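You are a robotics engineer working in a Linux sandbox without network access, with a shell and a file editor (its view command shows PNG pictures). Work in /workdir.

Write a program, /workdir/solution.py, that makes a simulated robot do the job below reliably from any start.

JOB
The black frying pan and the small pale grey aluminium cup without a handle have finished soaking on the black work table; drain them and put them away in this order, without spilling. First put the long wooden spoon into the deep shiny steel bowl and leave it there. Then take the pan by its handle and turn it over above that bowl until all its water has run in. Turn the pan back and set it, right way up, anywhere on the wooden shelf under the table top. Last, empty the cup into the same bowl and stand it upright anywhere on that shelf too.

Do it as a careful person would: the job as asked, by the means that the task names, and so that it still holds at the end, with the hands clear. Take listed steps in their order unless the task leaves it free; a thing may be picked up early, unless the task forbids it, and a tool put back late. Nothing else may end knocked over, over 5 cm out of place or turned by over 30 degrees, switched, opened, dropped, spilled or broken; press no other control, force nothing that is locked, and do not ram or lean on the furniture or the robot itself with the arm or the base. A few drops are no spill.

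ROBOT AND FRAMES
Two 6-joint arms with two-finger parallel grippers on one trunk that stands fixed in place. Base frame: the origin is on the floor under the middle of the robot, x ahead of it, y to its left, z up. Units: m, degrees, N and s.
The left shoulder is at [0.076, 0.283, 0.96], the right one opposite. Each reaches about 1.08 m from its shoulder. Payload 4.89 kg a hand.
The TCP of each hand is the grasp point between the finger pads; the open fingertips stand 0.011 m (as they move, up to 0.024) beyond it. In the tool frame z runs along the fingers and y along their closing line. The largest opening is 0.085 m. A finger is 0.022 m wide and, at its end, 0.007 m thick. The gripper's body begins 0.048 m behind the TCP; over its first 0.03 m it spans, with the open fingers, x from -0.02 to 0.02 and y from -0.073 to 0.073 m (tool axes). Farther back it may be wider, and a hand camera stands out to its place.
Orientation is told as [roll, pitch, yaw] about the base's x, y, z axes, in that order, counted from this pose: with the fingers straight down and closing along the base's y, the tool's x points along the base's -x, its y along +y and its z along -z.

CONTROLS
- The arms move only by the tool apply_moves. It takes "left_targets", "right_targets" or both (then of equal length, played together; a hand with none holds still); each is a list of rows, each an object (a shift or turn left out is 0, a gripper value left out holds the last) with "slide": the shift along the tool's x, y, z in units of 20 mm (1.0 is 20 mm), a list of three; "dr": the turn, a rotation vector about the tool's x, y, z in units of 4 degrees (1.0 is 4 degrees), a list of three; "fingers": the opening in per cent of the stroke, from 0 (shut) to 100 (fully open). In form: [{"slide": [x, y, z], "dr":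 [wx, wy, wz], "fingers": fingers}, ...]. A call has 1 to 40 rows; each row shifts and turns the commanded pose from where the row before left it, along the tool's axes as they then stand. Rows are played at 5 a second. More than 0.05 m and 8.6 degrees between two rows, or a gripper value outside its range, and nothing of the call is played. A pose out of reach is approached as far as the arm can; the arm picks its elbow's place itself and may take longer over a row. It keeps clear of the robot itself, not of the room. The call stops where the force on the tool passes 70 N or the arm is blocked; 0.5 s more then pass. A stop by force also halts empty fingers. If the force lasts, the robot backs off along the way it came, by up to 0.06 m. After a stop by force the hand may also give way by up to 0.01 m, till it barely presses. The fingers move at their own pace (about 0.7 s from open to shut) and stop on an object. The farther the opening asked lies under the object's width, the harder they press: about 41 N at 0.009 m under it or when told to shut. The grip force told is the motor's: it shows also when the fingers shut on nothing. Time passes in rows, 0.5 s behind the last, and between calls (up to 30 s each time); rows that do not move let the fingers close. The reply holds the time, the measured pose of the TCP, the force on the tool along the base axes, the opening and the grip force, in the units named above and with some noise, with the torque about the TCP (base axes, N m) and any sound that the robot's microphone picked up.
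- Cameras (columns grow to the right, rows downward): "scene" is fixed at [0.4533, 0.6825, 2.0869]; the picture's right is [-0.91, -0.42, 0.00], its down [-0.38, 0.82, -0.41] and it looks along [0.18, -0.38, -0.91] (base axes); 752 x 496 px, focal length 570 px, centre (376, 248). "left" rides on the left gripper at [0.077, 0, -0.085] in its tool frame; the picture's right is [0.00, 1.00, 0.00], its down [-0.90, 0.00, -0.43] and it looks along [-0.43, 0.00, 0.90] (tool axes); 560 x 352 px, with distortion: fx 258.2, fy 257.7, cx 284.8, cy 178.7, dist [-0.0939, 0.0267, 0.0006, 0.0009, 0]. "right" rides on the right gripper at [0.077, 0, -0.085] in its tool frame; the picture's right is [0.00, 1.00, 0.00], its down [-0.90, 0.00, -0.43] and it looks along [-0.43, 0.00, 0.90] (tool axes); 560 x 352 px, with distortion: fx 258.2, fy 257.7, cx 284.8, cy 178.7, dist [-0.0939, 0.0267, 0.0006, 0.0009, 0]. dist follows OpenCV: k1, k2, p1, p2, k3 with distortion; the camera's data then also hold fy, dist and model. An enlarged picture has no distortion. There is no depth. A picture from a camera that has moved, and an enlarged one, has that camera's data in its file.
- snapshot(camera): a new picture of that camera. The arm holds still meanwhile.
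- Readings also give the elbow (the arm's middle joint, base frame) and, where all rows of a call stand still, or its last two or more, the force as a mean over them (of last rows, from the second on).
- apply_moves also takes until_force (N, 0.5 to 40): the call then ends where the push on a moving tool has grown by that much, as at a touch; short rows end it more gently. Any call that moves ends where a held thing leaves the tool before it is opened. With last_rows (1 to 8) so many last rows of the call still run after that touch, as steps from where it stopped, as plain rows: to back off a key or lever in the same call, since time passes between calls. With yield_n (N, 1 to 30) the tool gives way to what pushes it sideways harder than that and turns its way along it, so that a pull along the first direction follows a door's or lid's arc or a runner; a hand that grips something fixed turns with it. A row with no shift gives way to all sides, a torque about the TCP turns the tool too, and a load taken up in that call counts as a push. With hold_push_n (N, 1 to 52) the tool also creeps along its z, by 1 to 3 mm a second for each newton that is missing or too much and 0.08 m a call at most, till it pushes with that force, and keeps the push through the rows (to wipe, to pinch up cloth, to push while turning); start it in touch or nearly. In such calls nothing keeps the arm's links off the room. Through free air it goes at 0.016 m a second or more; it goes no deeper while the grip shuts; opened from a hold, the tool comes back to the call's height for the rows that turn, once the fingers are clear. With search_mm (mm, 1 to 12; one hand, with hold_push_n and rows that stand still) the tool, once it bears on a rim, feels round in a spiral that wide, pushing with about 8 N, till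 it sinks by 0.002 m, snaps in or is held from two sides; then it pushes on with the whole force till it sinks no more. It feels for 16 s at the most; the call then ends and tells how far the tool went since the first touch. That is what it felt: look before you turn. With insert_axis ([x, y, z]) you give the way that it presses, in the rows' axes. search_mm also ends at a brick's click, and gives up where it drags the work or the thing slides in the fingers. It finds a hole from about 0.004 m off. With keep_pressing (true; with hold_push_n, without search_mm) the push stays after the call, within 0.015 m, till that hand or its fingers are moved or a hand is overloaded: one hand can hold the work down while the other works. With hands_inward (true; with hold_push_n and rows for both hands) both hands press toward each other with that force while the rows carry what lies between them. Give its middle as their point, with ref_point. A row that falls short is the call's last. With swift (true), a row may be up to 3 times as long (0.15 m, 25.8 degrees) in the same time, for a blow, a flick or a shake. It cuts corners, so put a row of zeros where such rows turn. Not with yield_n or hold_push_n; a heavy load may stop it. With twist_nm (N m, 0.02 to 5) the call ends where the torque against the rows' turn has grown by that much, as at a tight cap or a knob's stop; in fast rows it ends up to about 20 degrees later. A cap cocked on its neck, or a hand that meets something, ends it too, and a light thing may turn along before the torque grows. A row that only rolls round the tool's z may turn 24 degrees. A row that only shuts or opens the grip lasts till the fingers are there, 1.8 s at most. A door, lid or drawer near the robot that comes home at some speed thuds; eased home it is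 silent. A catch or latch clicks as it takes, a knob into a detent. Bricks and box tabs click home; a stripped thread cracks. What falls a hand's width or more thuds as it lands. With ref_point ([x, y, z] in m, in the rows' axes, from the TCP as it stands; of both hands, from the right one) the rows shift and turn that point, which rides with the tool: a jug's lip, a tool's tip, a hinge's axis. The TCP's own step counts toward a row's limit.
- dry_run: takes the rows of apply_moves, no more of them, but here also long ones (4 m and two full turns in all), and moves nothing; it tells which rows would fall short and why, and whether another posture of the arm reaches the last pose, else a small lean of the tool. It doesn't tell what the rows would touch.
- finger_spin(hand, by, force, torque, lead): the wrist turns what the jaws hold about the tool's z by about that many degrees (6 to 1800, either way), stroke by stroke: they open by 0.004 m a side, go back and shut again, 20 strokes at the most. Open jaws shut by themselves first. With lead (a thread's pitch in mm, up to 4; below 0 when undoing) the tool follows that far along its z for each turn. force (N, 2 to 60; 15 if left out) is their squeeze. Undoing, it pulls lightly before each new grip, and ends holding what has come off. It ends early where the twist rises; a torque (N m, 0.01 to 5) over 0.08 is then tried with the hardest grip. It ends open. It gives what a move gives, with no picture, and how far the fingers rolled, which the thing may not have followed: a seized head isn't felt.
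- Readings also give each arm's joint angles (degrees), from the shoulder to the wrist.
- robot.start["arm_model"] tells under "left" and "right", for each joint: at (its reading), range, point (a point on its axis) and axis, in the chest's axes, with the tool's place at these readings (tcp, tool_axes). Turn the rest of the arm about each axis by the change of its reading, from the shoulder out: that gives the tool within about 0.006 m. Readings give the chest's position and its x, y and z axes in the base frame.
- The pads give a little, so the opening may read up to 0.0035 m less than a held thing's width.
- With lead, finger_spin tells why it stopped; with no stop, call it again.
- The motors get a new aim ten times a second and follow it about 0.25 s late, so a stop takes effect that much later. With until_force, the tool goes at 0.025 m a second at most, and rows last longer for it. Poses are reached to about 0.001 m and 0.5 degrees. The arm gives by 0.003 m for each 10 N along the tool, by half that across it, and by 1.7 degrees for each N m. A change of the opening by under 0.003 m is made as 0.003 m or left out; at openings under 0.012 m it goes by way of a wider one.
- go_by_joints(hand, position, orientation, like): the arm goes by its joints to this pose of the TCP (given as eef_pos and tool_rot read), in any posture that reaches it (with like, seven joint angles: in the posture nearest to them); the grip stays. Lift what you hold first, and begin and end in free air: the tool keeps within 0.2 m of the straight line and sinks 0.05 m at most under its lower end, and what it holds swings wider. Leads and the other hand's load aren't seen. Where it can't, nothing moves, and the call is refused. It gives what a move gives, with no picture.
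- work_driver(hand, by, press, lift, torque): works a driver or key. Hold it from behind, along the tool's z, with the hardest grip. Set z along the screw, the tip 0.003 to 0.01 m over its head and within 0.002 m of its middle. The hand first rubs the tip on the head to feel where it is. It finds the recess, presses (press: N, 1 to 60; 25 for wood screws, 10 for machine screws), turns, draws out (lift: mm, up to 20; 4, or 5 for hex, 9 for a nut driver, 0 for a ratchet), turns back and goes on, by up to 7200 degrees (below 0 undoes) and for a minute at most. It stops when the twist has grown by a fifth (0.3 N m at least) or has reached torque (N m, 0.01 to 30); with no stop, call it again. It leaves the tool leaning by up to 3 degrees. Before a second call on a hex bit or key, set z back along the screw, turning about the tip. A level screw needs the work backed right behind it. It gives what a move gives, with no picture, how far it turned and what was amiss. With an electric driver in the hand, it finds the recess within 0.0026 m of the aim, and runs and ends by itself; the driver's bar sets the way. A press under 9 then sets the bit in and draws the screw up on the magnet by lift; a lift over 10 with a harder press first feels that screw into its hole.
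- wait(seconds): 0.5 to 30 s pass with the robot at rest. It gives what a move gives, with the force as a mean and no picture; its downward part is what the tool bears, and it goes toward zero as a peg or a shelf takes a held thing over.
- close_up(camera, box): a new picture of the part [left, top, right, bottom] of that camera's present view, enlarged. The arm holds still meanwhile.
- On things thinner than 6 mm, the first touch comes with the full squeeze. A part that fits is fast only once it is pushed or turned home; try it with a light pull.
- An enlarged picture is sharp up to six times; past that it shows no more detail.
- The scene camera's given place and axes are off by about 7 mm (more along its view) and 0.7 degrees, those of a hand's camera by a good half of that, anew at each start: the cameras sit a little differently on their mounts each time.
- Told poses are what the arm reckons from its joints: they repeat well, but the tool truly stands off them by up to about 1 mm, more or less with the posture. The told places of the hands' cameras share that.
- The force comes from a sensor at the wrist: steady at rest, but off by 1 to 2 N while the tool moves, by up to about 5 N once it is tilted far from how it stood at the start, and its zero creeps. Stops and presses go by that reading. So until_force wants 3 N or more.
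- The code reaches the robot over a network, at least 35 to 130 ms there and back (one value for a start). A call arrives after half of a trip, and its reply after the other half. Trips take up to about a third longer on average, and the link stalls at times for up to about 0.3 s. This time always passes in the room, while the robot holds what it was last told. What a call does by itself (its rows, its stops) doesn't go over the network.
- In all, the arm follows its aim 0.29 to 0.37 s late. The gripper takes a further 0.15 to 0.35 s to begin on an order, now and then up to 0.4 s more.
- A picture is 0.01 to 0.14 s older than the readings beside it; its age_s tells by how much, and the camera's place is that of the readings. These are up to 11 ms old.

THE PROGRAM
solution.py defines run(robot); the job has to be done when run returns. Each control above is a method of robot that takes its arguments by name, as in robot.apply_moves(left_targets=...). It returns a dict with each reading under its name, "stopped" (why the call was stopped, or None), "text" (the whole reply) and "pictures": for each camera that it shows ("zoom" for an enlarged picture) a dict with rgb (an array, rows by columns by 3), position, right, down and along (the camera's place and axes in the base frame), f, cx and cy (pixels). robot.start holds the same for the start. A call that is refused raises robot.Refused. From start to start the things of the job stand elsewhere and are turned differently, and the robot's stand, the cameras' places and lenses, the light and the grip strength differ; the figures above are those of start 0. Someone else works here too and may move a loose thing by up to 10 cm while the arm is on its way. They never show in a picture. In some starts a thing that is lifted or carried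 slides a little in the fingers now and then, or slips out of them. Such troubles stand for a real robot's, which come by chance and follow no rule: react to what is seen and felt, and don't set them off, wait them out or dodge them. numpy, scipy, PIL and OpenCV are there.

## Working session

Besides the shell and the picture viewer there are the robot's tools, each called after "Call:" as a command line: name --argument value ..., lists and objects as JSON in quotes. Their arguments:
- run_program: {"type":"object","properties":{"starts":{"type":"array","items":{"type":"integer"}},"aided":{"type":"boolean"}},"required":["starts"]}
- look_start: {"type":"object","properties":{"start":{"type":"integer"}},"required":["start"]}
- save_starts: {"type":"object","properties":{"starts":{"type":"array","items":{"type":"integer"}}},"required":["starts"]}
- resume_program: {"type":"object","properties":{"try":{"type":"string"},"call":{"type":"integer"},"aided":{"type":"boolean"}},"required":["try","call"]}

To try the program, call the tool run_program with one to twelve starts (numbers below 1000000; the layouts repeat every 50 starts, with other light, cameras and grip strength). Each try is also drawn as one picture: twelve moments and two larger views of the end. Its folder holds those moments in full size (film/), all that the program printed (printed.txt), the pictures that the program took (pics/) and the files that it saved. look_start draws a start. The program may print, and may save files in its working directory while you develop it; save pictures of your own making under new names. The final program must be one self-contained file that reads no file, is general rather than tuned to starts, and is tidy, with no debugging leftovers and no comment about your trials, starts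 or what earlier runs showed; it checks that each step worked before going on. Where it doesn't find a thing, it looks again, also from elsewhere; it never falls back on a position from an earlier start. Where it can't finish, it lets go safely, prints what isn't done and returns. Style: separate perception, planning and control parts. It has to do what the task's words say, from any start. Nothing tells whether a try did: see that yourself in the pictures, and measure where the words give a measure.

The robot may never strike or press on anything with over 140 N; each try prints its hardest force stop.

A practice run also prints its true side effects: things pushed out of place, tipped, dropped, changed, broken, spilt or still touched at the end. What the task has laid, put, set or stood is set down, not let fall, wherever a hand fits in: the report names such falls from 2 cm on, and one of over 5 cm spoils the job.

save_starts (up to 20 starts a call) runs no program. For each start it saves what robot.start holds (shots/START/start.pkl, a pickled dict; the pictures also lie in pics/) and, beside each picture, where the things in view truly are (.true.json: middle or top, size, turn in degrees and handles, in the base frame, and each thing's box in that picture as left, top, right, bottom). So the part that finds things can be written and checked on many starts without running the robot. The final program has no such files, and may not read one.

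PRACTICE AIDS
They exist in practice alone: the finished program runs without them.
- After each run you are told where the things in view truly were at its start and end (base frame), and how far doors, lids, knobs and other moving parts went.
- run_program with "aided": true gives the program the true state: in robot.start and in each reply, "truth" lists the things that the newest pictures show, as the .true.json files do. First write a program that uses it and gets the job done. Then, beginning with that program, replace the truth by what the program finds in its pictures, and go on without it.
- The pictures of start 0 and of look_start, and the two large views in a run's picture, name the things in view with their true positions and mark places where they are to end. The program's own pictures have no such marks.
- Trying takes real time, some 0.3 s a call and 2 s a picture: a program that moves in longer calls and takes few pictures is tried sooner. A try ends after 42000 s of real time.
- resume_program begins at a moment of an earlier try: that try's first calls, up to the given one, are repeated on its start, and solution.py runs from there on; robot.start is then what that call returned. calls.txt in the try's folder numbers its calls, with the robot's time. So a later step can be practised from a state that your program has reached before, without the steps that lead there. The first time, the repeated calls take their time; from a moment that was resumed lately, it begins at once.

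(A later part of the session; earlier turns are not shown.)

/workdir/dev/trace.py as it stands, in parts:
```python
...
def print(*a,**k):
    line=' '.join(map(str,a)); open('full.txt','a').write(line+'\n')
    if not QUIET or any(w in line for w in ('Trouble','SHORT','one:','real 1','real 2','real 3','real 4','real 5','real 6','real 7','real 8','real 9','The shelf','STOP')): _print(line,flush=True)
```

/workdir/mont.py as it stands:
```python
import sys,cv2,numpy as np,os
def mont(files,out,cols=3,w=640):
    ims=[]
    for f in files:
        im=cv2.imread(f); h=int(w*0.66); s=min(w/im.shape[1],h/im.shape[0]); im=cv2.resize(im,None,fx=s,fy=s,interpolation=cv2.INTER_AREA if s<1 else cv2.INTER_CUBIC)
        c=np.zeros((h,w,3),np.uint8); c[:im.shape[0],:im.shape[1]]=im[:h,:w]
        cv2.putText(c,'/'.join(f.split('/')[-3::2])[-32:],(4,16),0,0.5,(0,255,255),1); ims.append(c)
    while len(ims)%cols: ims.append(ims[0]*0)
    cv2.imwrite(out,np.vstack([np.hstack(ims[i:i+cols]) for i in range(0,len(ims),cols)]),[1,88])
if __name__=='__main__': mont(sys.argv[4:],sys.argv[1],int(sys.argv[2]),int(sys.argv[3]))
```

```bash
cd /workdir; cat runs/048_start101/calls.txt | cut -c1-160; cat dev/base.py dev/trace.py
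```

```text
1 2.1 s apply_moves
2 2.2 s snapshot
3 2.5 s snapshot
4 8.1 s apply_moves
5 8.2 s snapshot
6 11.7 s apply_moves
7 11.8 s snapshot
8 12.0 s snapshot
9 16.0 s apply_moves
10 16.3 s snapshot
11 16.4 s snapshot
12 22.9 s apply_moves
13 23.0 s snapshot
14 25.8 s apply_moves
15 26.0 s snapshot
16 29.4 s apply_moves
17 31.0 s apply_moves
18 33.3 s apply_moves
19 37.4 s apply_moves
20 37.6 s snapshot
21 40.6 s apply_moves
22 43.6 s apply_moves
23 43.8 s snapshot
24 45.4 s apply_moves
25 48.3 s apply_moves
26 48.5 s snapshot
27 48.6 s snapshot
28 49.9 s snapshot
29 52.7 s apply_moves
30 52.9 s snapshot
31 53.1 s snapshot
32 53.4 s snapshot
33 61.6 s apply_moves
34 66.7 s apply_moves
35 66.8 s snapshot
36 70.0 s apply_moves
37 73.3 s apply_moves
38 75.5 s apply_moves
39 84.9 s apply_moves
40 93.6 s apply_moves
41 95.1 s apply_moves
42 98.1 s apply_moves
43 100.4 s apply_moves
44 100.5 s snapshot
45 100.7 s snapshot
46 101.0 s snapshot
47 106.8 s apply_moves
48 110.3 s go_by_joints
49 114.6 s apply_moves
50 120.5 s apply_moves
51 120.7 s close_up
52 125.2 s apply_moves
53 126.5 s apply_moves
54 127.8 s apply_moves
55 129.2 s apply_moves
56 133.3 s apply_moves
57 136.4 s apply_moves
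58 136.6 s close_up
59 143.8 s apply_moves
60 150.4 s apply_moves
61 150.5 s close_up
62 155.2 s apply_moves
63 155.3 s close_up
64 155.6 s dry_run
65 164.3 s apply_moves
66 173.1 s apply_moves
67 175.8 s apply_moves
68 177.9 s wait
69 184.7 s apply_moves
70 191.4 s apply_moves
71 193.3 s apply_moves
72 204.8 s apply_moves
73 211.5 s apply_moves
74 218.2 s apply_moves
75 221.8 s apply_moves
76 223.7 s apply_moves
77 225.7 s apply_moves
78 228.2 s apply_moves
79 230.8 s apply_moves
80 235.0 s apply_moves
81 235.2 s snapshot
82 241.3 s apply_moves
83 241.5 s snapshot
84 241.7 s close_up
85 247.3 s apply_moves
86 247.4 s snapshot
87 250.2 s apply_moves
88 250.4 s snapshot
89 254.2 s apply_moves
90 256.3 s apply_moves
91 258.8 s apply_moves
92 258.9 s snapshot
93 268.1 s apply_moves
94 268.2 s snapshot
95 268.4 s snapshot
96 270.4 s apply_moves
97 270.5 s dry_run
98 279.3 s apply_moves
99 281.2 s apply_moves
100 283.3 s wait
101 289.2 s apply_moves
102 296.3 s apply_moves
103 302.1 s apply_moves
104 302.2 s snapshot
105 304.2 s apply_moves
106 306.8 s apply_moves
107 308.1 s apply_moves
108 311.1 s apply_moves
109 311.2 s snapshot

import os, time, pickle, sys, json
from types import SimpleNamespace as NS
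np.set_printoptions(suppress=True, precision=3, linewidth=200)
class Woke(BaseException): pass
def r1(v): return np.round(v,1).tolist()
class Watch:
    """Dev wrapper: logs calls, keeps the truth of each picture, and can abort when the water wakes."""
    def __init__(s, robot, guard=True):
        s.r=robot; s.start=dict(robot.start); s.Refused=robot.Refused; s.t=robot.start['t']; s.guard=guard; s.n=0; s.truth={}; s.verbose=False; s.awake=False; s.note(robot.start); s.t0=time.time()
        if 'arm_model' not in s.start: s.start['arm_model']=pickle.load(open('/workdir/shots/0/start.pkl','rb'))['arm_model']
    def note(s,rep):
        for t in rep.get('truth',[]): s.truth[t['name'].split()[-1]]=t
    def __getattr__(s,name):
        def call(**kw):
            t0=time.time(); rep=getattr(s.r,name)(**kw); real=time.time()-t0; s.n+=1; s.note(rep)
            if 'pictures' in rep and rep['pictures'] and 'truth' in rep:
                open('truth.jsonl','a').write(json.dumps({'n':s.n,'cam':list(rep['pictures']),'truth':rep['truth']})+'\n')
            if 't' in rep and name not in('snapshot','close_up'):
                sim=rep['t']-s.t; s.t=rep['t']; s.last=rep
                slow=real>25+9*sim
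                if s.verbose or rep.get('stopped') or (slow and not s.awake and s.n<85):
                    print(f'  #{s.n} {name[:5]} t={s.t:.1f} real={real:.0f}/{sim:.1f}',*[f"| {d[0]} F{r1(rep[d+'_wrist_force'])} T{np.round(rep[d+'_wrist_torque'],2).tolist()} o{rep[d+'_opening']*1000:.1f}" for d in (s.verbose or ('left',))],(rep.get('stopped') or '')[:70],flush=True)
                s.awake=slow
                if slow and s.guard: raise Woke()
            return rep
        return call
def start_number(): return int(os.getcwd().split('start')[-1].split('_')[0])
def true_pose(t):
    n=t['name'].split()[-1]; c=np.array(t['centre'])
    if n=='pan':
        h=np.array(t['handles'][0]); a=np.degrees(np.arctan2(h[1]-c[1],h[0]-c[0])); return shift(c[0],c[1],t['foot_top_z'][0]+0.048)@turn(Z,a)@shift(-0.088)
    if n=='spoon':
        h=np.array(t['handles'][0]); a=np.degrees(np.arctan2(h[1]-c[1],h[0]-c[0])); d=h-c
        return shift(*c)@turn(Z,a)@turn(Y,-np.degrees(np.arctan2(d[2]+0.001,np.hypot(*d[:2]))))@shift(-0.1495,0,0.001)
    return shift(c[0],c[1],t['foot_top_z'][1])
def brief(t): return f"{t['name'].split()[-1]} c{t['centre']} yaw{t['yaw']} tilt{t['tilt']} z{t['foot_top_z']} h{t.get('handles')}"

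# ---- dev: trace of the job against the truth (appended only in development builds)
STOP_AT=None; GUARD=False
_run=run; W=None
def dcorner(p,true):
    c=corner(p,heading(true))-corner(true,heading(true)); return f'{(c[:3]*1000).round(0).astype(int).tolist()} h{c[3]:.1f} p{c[4]:.1f} r{c[5]:.1f}'
def _wrap(name,show):
    f=globals()[name]
    def g(*a,**k):
        t=time.process_time(); r=f(*a,**k); print(f'   t={W.t:.0f} #{W.n}',name,show(r,*a),f'cpu{time.process_time()-t:.1f}',flush=True); return r
    globals()[name]=g
def _cam(v): return 'scene' if not isinstance(v,HandView) else 'hand'
def _tv(r,views,V,guess,*a):
    t=W.truth.get(V.name); e=''
    if r is not None and t: e=dcorner(r,true_pose(t))
    return f"{V.name} {[_cam(v) for v in views]} d{np.linalg.norm(views[0].eye-place(guess)):.2f} fit{find_vessel.fit:.2f} {'NONE' if r is None else place(r)} {e}"
_wrap('find_vessel',_tv)
_wrap('fit_spoon',lambda r,*a:f"fit{getattr(fit_spoon,'fit',0):.2f} "+('NONE' if r is None else dcorner(r,true_pose(W.truth['spoon'])) if 'spoon' in W.truth else str(corner(r))))
_wrap('cup_grip_now',lambda r,*a:f'{cup_grip_now.fit[0]:.2f} {(cup_grip_now.fit[1]*[1000,1000,1]).round(0)}')
_wrap('aim_error',lambda r,*a:f'{aim_error.fit[0]:.2f} {aim_error.fit[1]}')
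_wrap('find_shelf',lambda r,*a:r and f'{r.front:.3f} {r.right:.3f} {r.left:.3f} {np.round(r.taken,2).tolist()}')
def _method(cls,name,show=None):
    f=getattr(cls,name)
    def g(s,*a,**k):
        if name==STOP_AT: print('STOP at',name,W.n,'real',round(time.time()-W.t0)); raise Woke()
        t=time.process_time(); r=f(s,*a,**k)
        if show: print(f'   t={W.t:.0f} #{W.n}',name,show(s,r,*a),flush=True)
        elif time.process_time()-t>2: print('   cpu',name,round(time.process_time()-t,1))
        return r
    setattr(cls,name,g)
def _state(s,r,*a):
    C=s.control; out=[f"{d[0]} F{r1(C.read(d,'wrist_force'))} o{C.read(d,'opening')*1000:.1f} g{C.read(d,'grasp_force'):.0f}" for d in C.loaded]
    n=getattr(s.load,'name','spoon')
    if 'truth' in W.start and C.loaded and LOOK:
        W.truth.pop(n,None); W.snapshot(camera=C.loaded[0]); t=W.truth.get(n)
        if t and n!='spoon':
            ref=np.array([[0.088,0,-0.005],[0.247,0,0.016]]) if n=='pan' else np.array([[0,0,-0.04]])
            out.append(f"in hand {((carry_points(inverse(s.held()),np.array([t['centre'],*t.get('handles',[])]))-ref)*1000).round(0).astype(int).tolist()} tilt{t['tilt']} foot{t['foot_top_z'][0]}")
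    return ' | '.join(out)
LOOK=True
JOB=None
_init=Job.__init__
def _ji(s,robot):
    global JOB; _init(s,robot); JOB=s
Job.__init__=_ji
_play=Control.play
def _pl(s,moves,*a,**k):
    r=_play(s,moves,*a,**k)
    for d in moves:
        e=difference(s.aims[d],s.pose(d))
        if e[0]>0.015 or e[1]>5:
            print('SHORT',d,np.round(e,3),[l for l in s.reading['text'].split('\n') if not l.startswith(('left_','right_','chest','t:'))]); P=JOB.planner
            i=np.argmin(np.abs(moves[d]-s.pose(d)).sum((1,2))); M=P.room.margins({d:moves[d]})
            print('  row',i,len(moves[d]),[s.read(x,'joint angles').tolist() for x in BOTH],P.arms[d].joints(moves[d])[i:i+3].round(0).tolist(),{k[1]:v[i:i+3].round(3).tolist() for k,v in M.items() if v[i:i+3].min()<0.1},flush=True)
    return r
Control.play=_pl
def run(robot):
    global W
    W=Watch(robot,GUARD)
    for n in ('take','carry','pour'): _method(Job,n,_state)
    for n in ('survey_shelf','put_spoon_into_bowl','turn_pan','lift_pan','drain_pan','drain_and_shelve_pan','fetch_cup','lift_cup','drain_cup','set_cup_down','set_pan_down'): _method(Job,n,lambda s,r,*a:'done')
    for n in ('pan_pour','cup_pour'): _method(Planner,n,lambda s,r,*a:f'{r.lip} {r.first} {r.last} {r.tilt}')
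    _method(Job,'within_reach',lambda s,r,*a:f'{r.lip} {r.first} {r.last} {r.tilt}')
    _method(Control,'wait',lambda s,r,*a:_state(JOB,r))
    _method(Planner,'choose_pan_grips',lambda s,r,*a:[g is s.pan_grips for g in PAN_GRIPS].index(True))
    for n in ('transit','route','spoon_place','pan_slide','shelf_spot'): _method(Planner,n)
    try: _run(W)
    except Woke: print('ENDED')
    print('real',round(time.time()-W.t0),'sim',round(W.t))
QUIET=False
_print=print
def print(*a,**k):
    line=' '.join(map(str,a)); open('full.txt','a').write(line+'\n')
    if not QUIET or any(w in line for w in ('Trouble','SHORT','one:','real 1','real 2','real 3','real 4','real 5','real 6','real 7','real 8','real 9','The shelf','STOP')): _print(line,flush=True)
```

```bash
cd /workdir; cat runs/048_start101/full.txt | cut -c1-200; echo; cat runs/048_start677/full.txt | cut -c1-200
```

```text
   t=2 #3 find_vessel pan ['hand', 'hand'] d0.54 fit0.28 [0.733 0.497 0.976]  cpu0.6
   t=2 #3 find_vessel bowl ['hand', 'hand'] d0.50 fit0.33 [0.711 0.16  1.029]  cpu0.4
   t=2 #3 find_vessel cup ['hand', 'hand'] d0.52 fit0.44 [ 0.746 -0.148  1.008]  cpu0.3
   t=2 #3 fit_spoon fit0.52 [ 0.733  0.348  0.985 89.902  0.259  0.   ] cpu0.5
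   t=2 #3 aim_error 0.45 [-0.124  0.524 -0.072  0.   ] cpu0.2
   t=8 #5 find_vessel bowl ['hand'] d0.62 fit0.42 [0.709 0.16  1.029]  cpu0.1
   t=12 #7 find_shelf 0.727 0.098 1.068 [[[0.84, 0.65], [2.0, 1.06]]] cpu0.0
   t=12 #7 survey_shelf done
   t=12 #8 find_vessel bowl ['hand'] d0.62 fit0.42 [0.709 0.161 1.029]  cpu0.1
   t=16 #11 fit_spoon fit0.07 NONE cpu0.2
   t=16 #11 fit_spoon fit0.67 [ 0.728  0.347  0.984 90.178  0.     0.   ] cpu0.3
   t=16 #11 pan_pour 57 235 298 132
   t=16 #11 choose_pan_grips 0
   t=16 #11 pan_pour 57 235 298 132
   t=23 #13 fit_spoon fit0.60 [ 0.729  0.351  0.989 90.002  1.725  0.   ] cpu0.0
   t=23 #13 fit_spoon fit0.71 [ 0.729  0.348  0.987 90.002  1.725  0.   ] cpu0.0
   t=26 #15 fit_spoon fit0.54 [ 0.731  0.352  0.988 89.961  1.957  0.   ] cpu0.0
   t=26 #15 fit_spoon fit0.71 [ 0.729  0.348  0.987 89.863  1.957  0.   ] cpu0.1
   t=31 #17 take l F[0.8, 0.5, 1.2] o10.8 g37
   t=33 #18 carry l F[0.7, 0.8, 0.3] o10.8 g37
   t=37 #20 find_vessel bowl ['hand'] d0.62 fit0.34 [0.709 0.16  1.029]  cpu0.1
   t=41 #21 carry l F[-1.3, 0.4, 0.4] o10.8 g37
  #22 apply t=43.6 real=8/3.0 | l F[-0.8, 0.2, 1.1] T[-0.08, -0.1, -0.06] o10.8 stopped in row 12 (left hand): the force on the tool changed by as muc
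   t=44 #23 find_vessel bowl ['hand'] d0.62 fit0.36 [0.708 0.16  1.029]  cpu0.1
   t=48 #27 fit_spoon fit0.43 [  0.691   0.13    0.941  60.277 -40.979   0.   ] cpu0.2
   t=48 #27 fit_spoon fit0.27 NONE cpu0.9
   t=48 #27 put_spoon_into_bowl done
   t=48 #28 find_vessel bowl ['hand'] d0.62 fit0.38 [0.709 0.161 1.029]  cpu0.1
   t=53 #30 find_vessel pan ['hand'] d0.35 fit0.41 [0.726 0.498 0.976]  cpu0.1
   t=53 #31 find_vessel bowl ['hand'] d0.62 fit0.39 [0.709 0.161 1.029]  cpu0.1
   t=53 #32 find_vessel cup ['hand'] d0.47 fit0.51 [ 0.748 -0.148  1.008]  cpu0.1
   t=53 #32 pan_pour 57 235 298 132
   t=53 #32 choose_pan_grips 0
   t=67 #35 find_vessel pan ['hand'] d0.32 fit0.36 [0.727 0.5   0.976]  cpu0.1
   t=76 #38 take l F[0.2, 0.3, 0.6] o24.4 g37
  #39 apply t=84.9 real=269/9.4 | l F[-1.8, -0.4, 0.6] T[0.01, -0.32, 0.41] o24.4 
   t=94 #40 carry l F[0.2, 1.2, 0.4] o24.4 g36
   t=100 #44 find_vessel pan ['hand'] d0.37 fit0.40 [0.663 0.464 0.976]  cpu0.1
   t=100 #45 find_vessel bowl ['hand'] d0.62 fit0.37 [0.709 0.161 1.029]  cpu0.1
   t=100 #46 find_vessel cup ['hand'] d0.47 fit0.51 [ 0.748 -0.148  1.008]  cpu0.1
   t=100 #46 pan_pour 57 235 298 132
   t=100 #46 choose_pan_grips 0
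   t=100 #46 turn_pan done
   t=120 #51 find_vessel pan ['scene'] d1.18 fit0.39 [0.662 0.461 0.976]  cpu0.2
   t=129 #55 take r F[-0.2, -0.3, -1.0] o21.2 g36 | l F[-3.8, 3.5, 3.3] o19.6 g36
   t=133 #56 carry r F[-0.2, 0.4, 5.9] o21.2 g37 | l F[-2.3, 3.5, -13.8] o19.6 g37
   t=136 #57 carry r F[-0.6, -0.1, 3.8] o21.2 g37 | l F[-2.7, 3.8, -12.5] o19.6 g37
   t=136 #57 lift_pan done
   t=136 #58 find_vessel bowl ['scene'] d1.10 fit0.50 [0.707 0.162 1.029]  cpu0.2
   t=136 #58 pan_pour 57 235 298 132
   t=150 #60 carry r F[-0.4, 1.3, 4.6] o21.2 g37 | l F[-2.3, 2.1, -12.4] o19.6 g36
   t=150 #61 find_vessel bowl ['scene'] d1.10 fit0.41 [0.707 0.162 1.029]  cpu0.1
   t=155 #62 carry r F[-0.4, 3.0, 4.7] o21.2 g37 | l F[-2.0, 0.9, -11.3] o19.6 g37
   t=155 #63 find_vessel bowl ['scene'] d1.10 fit0.35 [0.707 0.162 1.029]  cpu0.2
   t=155 #64 within_reach 57 235 298 132
   t=178 #68 wait r F[-1.8, 0.2, 6.6] o21.2 g37 | l F[8.0, -3.6, -14.3] o19.6 g37
  #69 apply t=184.7 real=105/6.8 | l F[-3.4, -2.8, -7.0] T[-0.19, 0.44, -0.29] o19.2 
   t=191 #70 carry r F[2.2, 3.1, 2.7] o21.2 g37 | l F[-4.6, 0.3, -8.7] o19.2 g37
   t=191 #70 pour r F[2.2, 3.1, 2.7] o21.2 g37 | l F[-4.6, 0.3, -8.7] o19.2 g37
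   t=193 #71 carry r F[1.8, 2.4, 0.3] o21.2 g37 | l F[-4.3, 1.7, -7.6] o19.2 g37
   t=193 #71 drain_pan done
   cpu shelf_spot 2.1
   cpu route 2.7
  #72 apply t=204.8 real=192/11.5 | l F[-1.7, -1.4, -8.9] T[-0.46, 0.18, -0.57] o19.2 
   t=218 #74 carry r F[3.7, 6.3, 3.1] o21.2 g37 | l F[-5.7, -2.4, -9.4] o18.9 g37
  #75 apply t=221.8 real=62/3.6 | l F[-3.6, 0.6, -7.1] T[-0.06, 0.67, -0.39] o18.9 stopped in row 15 (left hand): the force on the tool changed by as muc
   t=224 #76 carry r F[2.3, 3.6, 0.4] o21.2 g37 | l F[-4.6, 0.4, -3.7] o18.9 g37
   t=226 #77 carry r F[1.4, 3.8, 0.0] o21.2 g36 | l F[-4.6, -0.4, -1.6] o18.9 g36
   t=231 #79 set_pan_down done
  #80 apply t=235.0 real=72/4.2 | l F[-1.0, 4.3, 4.3] T[0.32, 0.53, -0.43] o55.3 
   t=235 #81 find_vessel pan ['hand'] d0.54 fit0.21 [0.84  0.273 0.473]  cpu0.1
   t=235 #81 drain_and_shelve_pan done
   t=241 #83 find_vessel bowl ['hand'] d0.62 fit0.32 [0.709 0.16  1.029]  cpu0.1
   t=241 #84 find_vessel cup ['scene'] d1.17 fit0.56 [ 0.746 -0.149  1.008]  cpu0.1
   t=247 #86 find_vessel cup ['hand'] d0.22 fit0.52 [ 0.748 -0.146  1.008]  cpu0.1
   t=250 #88 find_vessel cup ['hand'] d0.14 fit0.41 [ 0.748 -0.146  1.008]  cpu0.1
   t=256 #90 take l F[-3.2, 4.0, 3.3] o71.6 g36
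   t=259 #91 carry l F[-2.6, 4.0, 1.7] o71.6 g37
   t=259 #91 lift_cup done
   t=259 #92 cup_grip_now 0.33 [1. 1. 0.] cpu0.1
   t=259 #92 cup_pour -90 -15.0 -15.0 125
   t=268 #93 carry l F[-2.4, 4.1, 2.2] o70.9 g33
   t=268 #94 cup_grip_now 0.32 [ 1.  0. -2.] cpu0.1
   t=268 #95 find_vessel bowl ['hand'] d0.62 fit0.29 [0.707 0.159 1.029]  cpu0.1
   t=270 #96 carry l F[-3.0, 4.2, 2.1] o70.9 g34
   t=270 #97 within_reach -90 -15.0 -15.0 125
   t=283 #100 wait l F[-1.2, 4.3, 3.5] o70.9 g33
   t=289 #101 carry l F[-3.0, 3.9, 2.5] o69.9 g30
   t=289 #101 pour l F[-3.0, 3.9, 2.5] o69.9 g30
   t=289 #101 drain_cup done
   t=302 #103 carry l F[-2.6, 3.9, 2.5] o66.8 g36
   t=302 #104 cup_grip_now 0.18 [ 24.   0. -21.] cpu0.1
   t=304 #105 carry l F[-2.5, 4.8, 2.6] o66.8 g36
  #106 apply t=306.8 real=55/2.6 | l F[-2.0, 4.0, 4.9] T[0.0, 0.32, -0.46] o66.8 stopped in row 10 (left hand): the force on the tool changed by as muc
   t=311 #108 set_cup_down done
   t=311 #109 find_vessel cup ['hand'] d0.18 fit0.36 [0.789 0.485 0.505]  cpu0.1
Done: the spoon is in the bowl, and the pan and the cup stand drained on the shelf.
real 8490 sim 311

   t=2 #3 find_vessel pan ['hand', 'hand'] d0.54 fit0.28 [0.732 0.499 0.976]  cpu0.6
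   t=2 #3 find_vessel bowl ['hand', 'hand'] d0.50 fit0.36 [0.726 0.242 1.029]  cpu0.5
   t=2 #3 find_vessel cup ['hand', 'hand'] d0.52 fit0.45 [ 0.754 -0.021  1.008]  cpu0.3
   t=2 #3 fit_spoon fit0.45 [ 0.732  0.349  0.975 88.33  -0.056  0.   ] cpu0.7
   t=2 #3 aim_error 0.47 [-0.32   0.857 -0.046  0.005] cpu0.2
   t=9 #5 find_vessel bowl ['hand'] d0.61 fit0.40 [0.73  0.243 1.029]  cpu0.1
   t=12 #7 find_shelf 0.724 0.110 1.080 [[[0.84, 0.65], [2.0, 1.07]], [[0.95, 0.86], [2.0, 0.96]]] cpu0.0
   t=12 #7 survey_shelf done
   t=12 #8 find_vessel bowl ['hand'] d0.61 fit0.40 [0.73  0.244 1.029]  cpu0.1
   t=16 #11 fit_spoon fit0.11 NONE cpu0.2
   t=16 #11 fit_spoon fit0.61 [ 0.732  0.346  0.984 89.492  0.003  0.   ] cpu0.4
   t=16 #11 pan_pour 57 245 298 132
   cpu shelf_spot 2.9
   t=16 #11 choose_pan_grips 0
   t=16 #11 pan_pour 57 245 298 132
   t=24 #13 fit_spoon fit0.57 [ 0.731  0.344  0.986 89.684  0.767  0.   ] cpu0.0
   t=24 #13 fit_spoon fit0.67 [ 0.731  0.347  0.988 89.478  0.848  0.   ] cpu0.1
   t=27 #15 fit_spoon fit0.50 [ 0.732  0.345  0.987 89.701  0.848 -0.   ] cpu0.0
   t=27 #15 fit_spoon fit0.67 [ 0.731  0.347  0.987 89.425  0.901 -0.   ] cpu0.1
   t=32 #17 take l F[0.3, 3.0, -0.1] o10.8 g41
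   t=35 #18 carry l F[0.5, 3.2, -0.5] o10.8 g42
   t=39 #20 find_vessel bowl ['hand'] d0.61 fit0.37 [0.73  0.243 1.029]  cpu0.1
   t=42 #21 carry l F[0.5, -1.7, -0.6] o10.8 g42
  #22 apply t=44.7 real=8/3.0 | l F[0.4, -1.9, 0.3] T[0.17, 0.07, 0.07] o10.8 stopped in row 12 (left hand): the force on the tool changed by as muc
   t=45 #23 find_vessel bowl ['hand'] d0.61 fit0.40 [0.73  0.243 1.029]  cpu0.1
   t=49 #27 fit_spoon fit0.45 [  0.702   0.21    0.939  56.021 -36.98    0.   ] cpu0.2
   t=49 #27 fit_spoon fit0.23 NONE cpu1.0
   t=49 #27 put_spoon_into_bowl done
   t=49 #28 find_vessel bowl ['hand'] d0.61 fit0.37 [0.73  0.244 1.029]  cpu0.1
   t=53 #30 find_vessel pan ['hand'] d0.35 fit0.42 [0.731 0.498 0.976]  cpu0.1
   t=53 #31 find_vessel bowl ['hand'] d0.61 fit0.37 [0.73  0.244 1.029]  cpu0.1
   t=53 #32 find_vessel cup ['hand'] d0.48 fit0.54 [ 0.756 -0.019  1.008]  cpu0.1
   t=53 #32 pan_pour 57 245 298 132
   cpu shelf_spot 2.1
   t=53 #32 choose_pan_grips 0
   t=67 #35 find_vessel pan ['hand'] d0.32 fit0.37 [0.727 0.499 0.976]  cpu0.1
   t=76 #38 take l F[0.5, 0.6, 0.8] o24.5 g42
  #39 apply t=84.6 real=168/8.7 | l F[-0.5, 0.6, -0.5] T[-0.27, 0.06, 0.37] o24.5 
   t=93 #40 carry l F[-1.3, 2.6, 0.1] o24.5 g42
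   t=99 #44 find_vessel pan ['hand'] d0.37 fit0.35 [0.655 0.67  0.976]  cpu0.1
   t=99 #45 find_vessel bowl ['hand'] d0.61 fit0.36 [0.73  0.244 1.029]  cpu0.1
   t=99 #46 find_vessel cup ['hand'] d0.48 fit0.53 [ 0.756 -0.019  1.008]  cpu0.1
   t=99 #46 pan_pour 57 245 298 132
   t=99 #46 choose_pan_grips 0
   t=99 #46 turn_pan done
   t=120 #51 find_vessel pan ['scene'] d1.15 fit0.32 [0.656 0.671 0.976]  cpu0.1
   t=128 #55 take r F[-2.0, -2.0, 2.7] o21.2 g42 | l F[-1.6, 2.2, -0.4] o19.4 g41
   t=133 #56 carry r F[-1.1, -2.0, 5.3] o21.2 g42 | l F[-0.1, 3.0, -14.0] o19.4 g42
   t=136 #57 carry r F[-0.8, -1.5, 7.2] o21.2 g42 | l F[-1.3, 2.3, -15.5] o19.4 g42
   t=136 #57 lift_pan done
   t=136 #58 find_vessel bowl ['scene'] d1.09 fit0.50 [0.727 0.244 1.029]  cpu0.2
   t=136 #58 pan_pour 57 245 298 132
   t=150 #60 carry r F[-4.1, -2.9, 5.8] o21.2 g42 | l F[1.4, 4.1, -14.1] o19.4 g42
   t=150 #61 find_vessel bowl ['scene'] d1.09 fit0.45 [0.727 0.244 1.029]  cpu0.2
   t=155 #62 carry r F[-1.4, -2.5, 7.4] o21.6 g42 | l F[-0.5, 2.9, -14.0] o19.4 g42
   t=155 #63 find_vessel bowl ['scene'] d1.09 fit0.39 [0.727 0.245 1.029]  cpu0.2
   t=155 #64 within_reach 57 245 298 132
   t=178 #68 wait r F[1.9, 4.3, 5.3] o21.2 g41 | l F[1.0, -9.2, -15.9] o19.1 g42
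  #69 apply t=184.0 real=115/6.5 | l F[-3.8, -5.0, -11.8] T[-0.12, -0.34, 0.08] o19.1 
   t=190 #70 carry r F[0.8, 3.0, 4.9] o21.2 g42 | l F[-1.9, -2.0, -11.5] o19.1 g42
   t=190 #70 pour r F[0.8, 3.0, 4.9] o21.2 g42 | l F[-1.9, -2.0, -11.5] o19.1 g42
   t=192 #71 carry r F[1.2, 3.8, 3.7] o21.2 g42 | l F[-3.3, -2.8, -10.3] o19.1 g42
   t=192 #71 drain_pan done
   cpu shelf_spot 2.1
   cpu route 2.2
  #72 apply t=205.3 real=228/12.9 | l F[1.7, -8.9, -13.7] T[-0.18, 0.02, 0.06] o19.1 
   t=214 #73 carry r F[0.2, 2.4, 5.6] o21.2 g42 | l F[-2.6, 0.5, -12.5] o19.1 g42
  #74 apply t=217.6 real=59/3.5 | l F[-1.1, 3.0, -11.8] T[-0.2, 0.37, -0.57] o19.1 stopped in row 15 (left hand): the force on the tool changed by as muc
   t=220 #75 carry r F[0.4, 1.7, 5.3] o21.2 g42 | l F[-3.2, 0.4, -6.2] o19.1 g42
   t=225 #77 set_pan_down done
  #78 apply t=228.5 real=66/3.8 | l F[0.1, 5.0, 0.7] T[0.07, 0.08, -0.65] o55.4 
   t=228 #79 find_vessel pan ['hand'] d0.54 fit0.23 [0.844 0.28  0.473]  cpu0.1
   t=228 #79 drain_and_shelve_pan done
   t=234 #81 find_vessel bowl ['hand'] d0.61 fit0.34 [0.73  0.244 1.029]  cpu0.1
   t=234 #82 find_vessel cup ['scene'] d1.17 fit0.55 [ 0.753 -0.021  1.008]  cpu0.1
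   t=240 #84 find_vessel cup ['hand'] d0.23 fit0.43 [ 0.755 -0.022  1.008]  cpu0.1
   t=243 #86 find_vessel cup ['hand'] d0.14 fit0.47 [ 0.754 -0.022  1.008]  cpu0.1
   t=249 #88 take l F[-1.3, 2.4, 0.7] o74.5 g41
   t=252 #89 carry l F[-0.6, 1.4, -2.1] o74.5 g41
   t=252 #89 lift_cup done
   t=252 #90 cup_grip_now 0.34 [0. 1. 1.] cpu0.1
   t=252 #90 cup_pour -90 0.0 0.0 125
   t=260 #91 carry l F[-1.5, 2.4, -1.1] o73.4 g38
   t=260 #92 cup_grip_now 0.41 [ 0.  0. -0.] cpu0.1
   t=260 #93 find_vessel bowl ['hand'] d0.61 fit0.28 [0.728 0.243 1.029]  cpu0.1
   t=262 #94 carry l F[-0.8, 1.5, -0.3] o73.4 g38
   t=262 #95 within_reach -90 0.0 0.0 125
   t=275 #98 wait l F[0.3, 3.1, -1.3] o73.4 g37
   t=281 #99 carry l F[-0.9, 2.2, -0.4] o72.4 g41
   t=281 #99 pour l F[-0.9, 2.2, -0.4] o72.4 g41
   t=281 #99 drain_cup done
   t=294 #101 carry l F[-1.7, 2.7, 0.2] o72.4 g41
   t=294 #102 cup_grip_now 0.31 [0. 2. 2.] cpu0.1
   t=296 #103 carry l F[-0.3, 3.9, -0.6] o72.4 g42
  #104 apply t=297.8 real=51/2.2 | l F[-0.4, 2.9, 1.6] T[-0.11, 0.09, -0.45] o70.9 stopped in row 8 (left hand): the force on the tool changed by as much
   t=302 #106 set_cup_down done
   t=302 #107 find_vessel cup ['hand'] d0.18 fit0.39 [0.784 0.486 0.505]  cpu0.1
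Done: the spoon is in the bowl, and the pan and the cup stand drained on the shelf.
real 8504 sim 302
```

```bash
cd /workdir; ls runs/048_start101/pics runs/048_start677/pics | tr '\n' ' '; python3 mont.py v/a.jpg 4 480 runs/048_start101/film/*.png
```

```text
runs/048_start101/pics: 000_left.json 000_left.png 000_right.json 000_right.png 000_scene.json 000_scene.png 002_left.json 002_left.png 003_right.json 003_right.png 006_right.json 006_right.png 008_left.json 008_left.png 009_right.json 009_right.png 012_left.json 012_left.png 013_right.json 013_right.png 016_left.json 016_left.png 018_left.json 018_left.png 025_right.json 025_right.png 029_right.json 029_right.png 032_left.json 032_left.png 033_right.json 033_right.png 034_right.json 034_right.png 037_left.json 037_left.png 038_right.json 038_right.png 039_right.json 039_right.png 044_left.json 044_left.png 057_left.json 057_left.png 058_right.json 058_right.png 059_right.json 059_right.png 066_zoom.json 066_zoom.png 076_zoom.json 076_zoom.png 080_zoom.json 080_zoom.png 083_zoom.json 083_zoom.png 107_right.json 107_right.png 109_right.json 109_right.png 110_zoom.json 110_zoom.png 113_left.json 113_left.png 115_left.json 115_left.png 119_left.json 119_left.png 122_left.json 122_left.png 123_right.json 123_right.png 134_left.json 134_left.png 139_left.json 139_left.png  runs/048_start677/pics: 000_left.json 000_left.png 000_right.json 000_right.png 000_scene.json 000_scene.png 002_left.json 002_left.png 003_right.json 003_right.png 006_right.json 006_right.png 008_left.json 008_left.png 009_right.json 009_right.png 012_left.json 012_left.png 013_right.json 013_right.png 016_left.json 016_left.png 018_left.json 018_left.png 025_right.json 025_right.png 029_right.json 029_right.png 032_left.json 032_left.png 033_right.json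 033_right.png 034_right.json 034_right.png 037_left.json 037_left.png 038_right.json 038_right.png 039_right.json 039_right.png 044_left.json 044_left.png 057_left.json 057_left.png 058_right.json 058_right.png 059_right.json 059_right.png 066_zoom.json 066_zoom.png 075_zoom.json 075_zoom.png 079_zoom.json 079_zoom.png 082_zoom.json 082_zoom.png 103_right.json 103_right.png 106_right.json 106_right.png 107_zoom.json 107_zoom.png 109_left.json 109_left.png 111_left.json 111_left.png 116_left.json 116_left.png 119_left.json 119_left.png 120_right.json 120_right.png 131_left.json 131_left.png 136_left.json 136_left.png 
```

View /workdir/v/a.jpg

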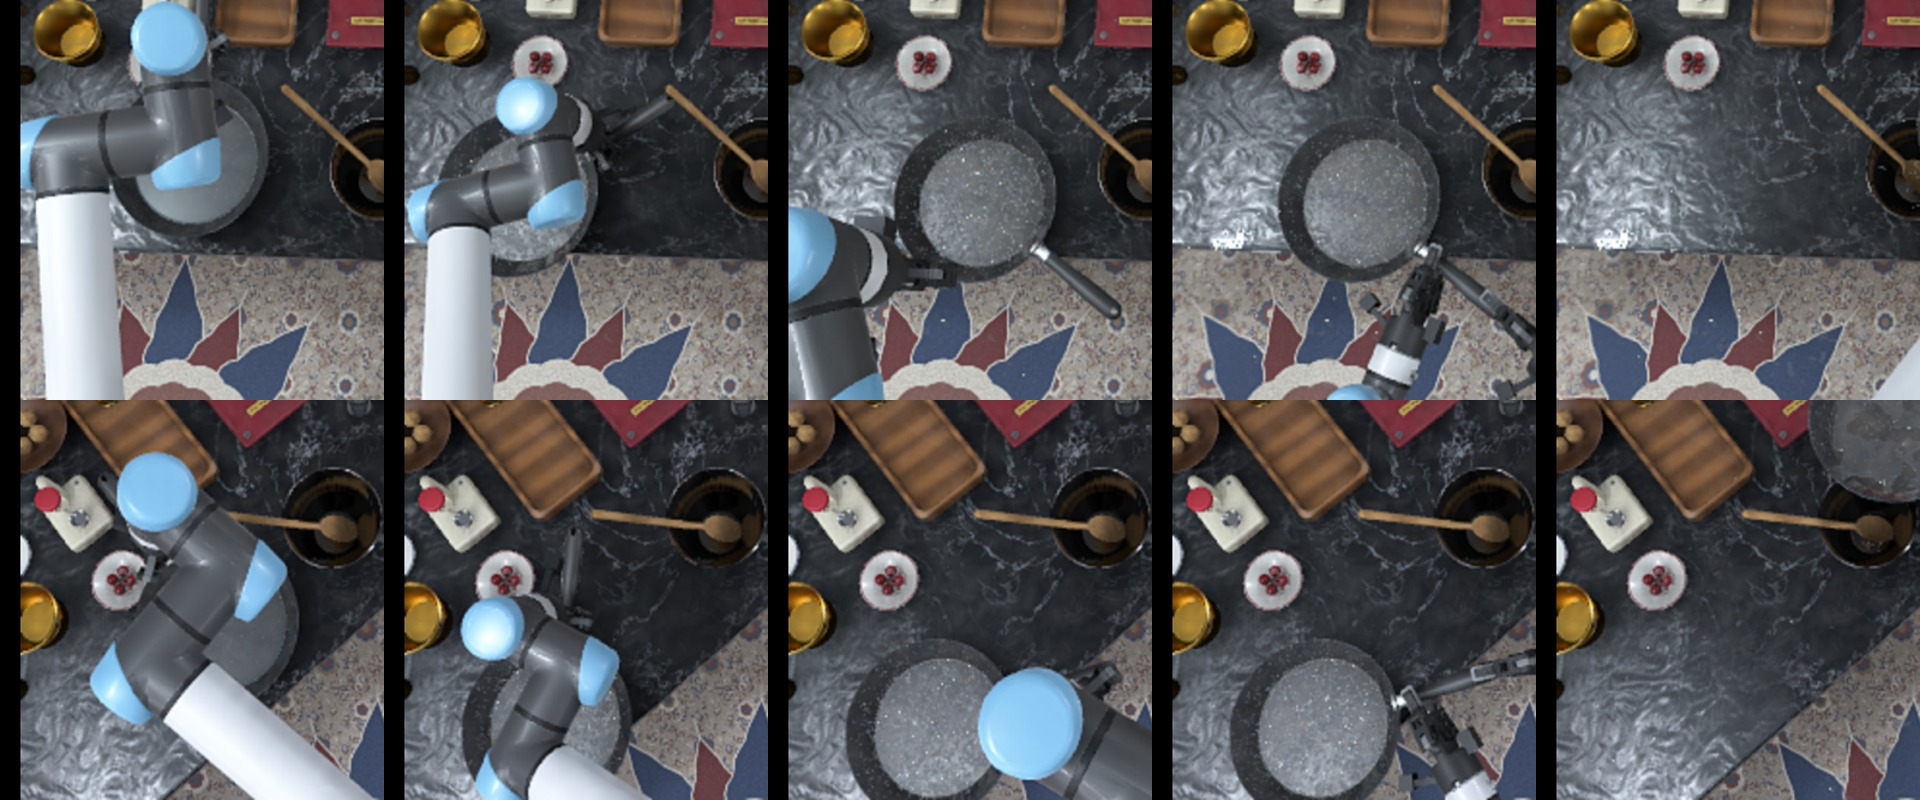

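```bash
cd /workdir; python3 -c "
from PIL import Image
import glob
ims=[]
for r,fs in (('101',('03','04','05','06','07')),('677',('03','04','05','06','07'))):
    for f in fs:
        p=glob.glob(f'runs/048_start{r}/film/{f}_*.png')[0]; im=Image.open(p).convert('RGB'); w,h=im.size
        ims.append(im.crop((0,int(h*.2),int(w*.5),h)).resize((384,400)))
print(w,h)
o=Image.new('RGB',(384*5,800))
for i,im in enumerate(ims): o.paste(im,(i%5*384,i//5*400))
o.save('v/a.jpg',quality=92)
"; ls runs/048_start677/film; python3 mont.py v/b.jpg 2 900 runs/048_start101/pics/044_left.png runs/048_start101/pics/057_left.png runs/048_start677/pics/044_left.png runs/048_start677/pics/057_left.png
```

```text
640 400
00_0s.png
01_24s.png
02_39s.png
03_62s.png
04_85s.png
05_106s.png
06_124s.png
07_155s.png
08_184s.png
09_235s.png
10_260s.png
11_302s.png
```

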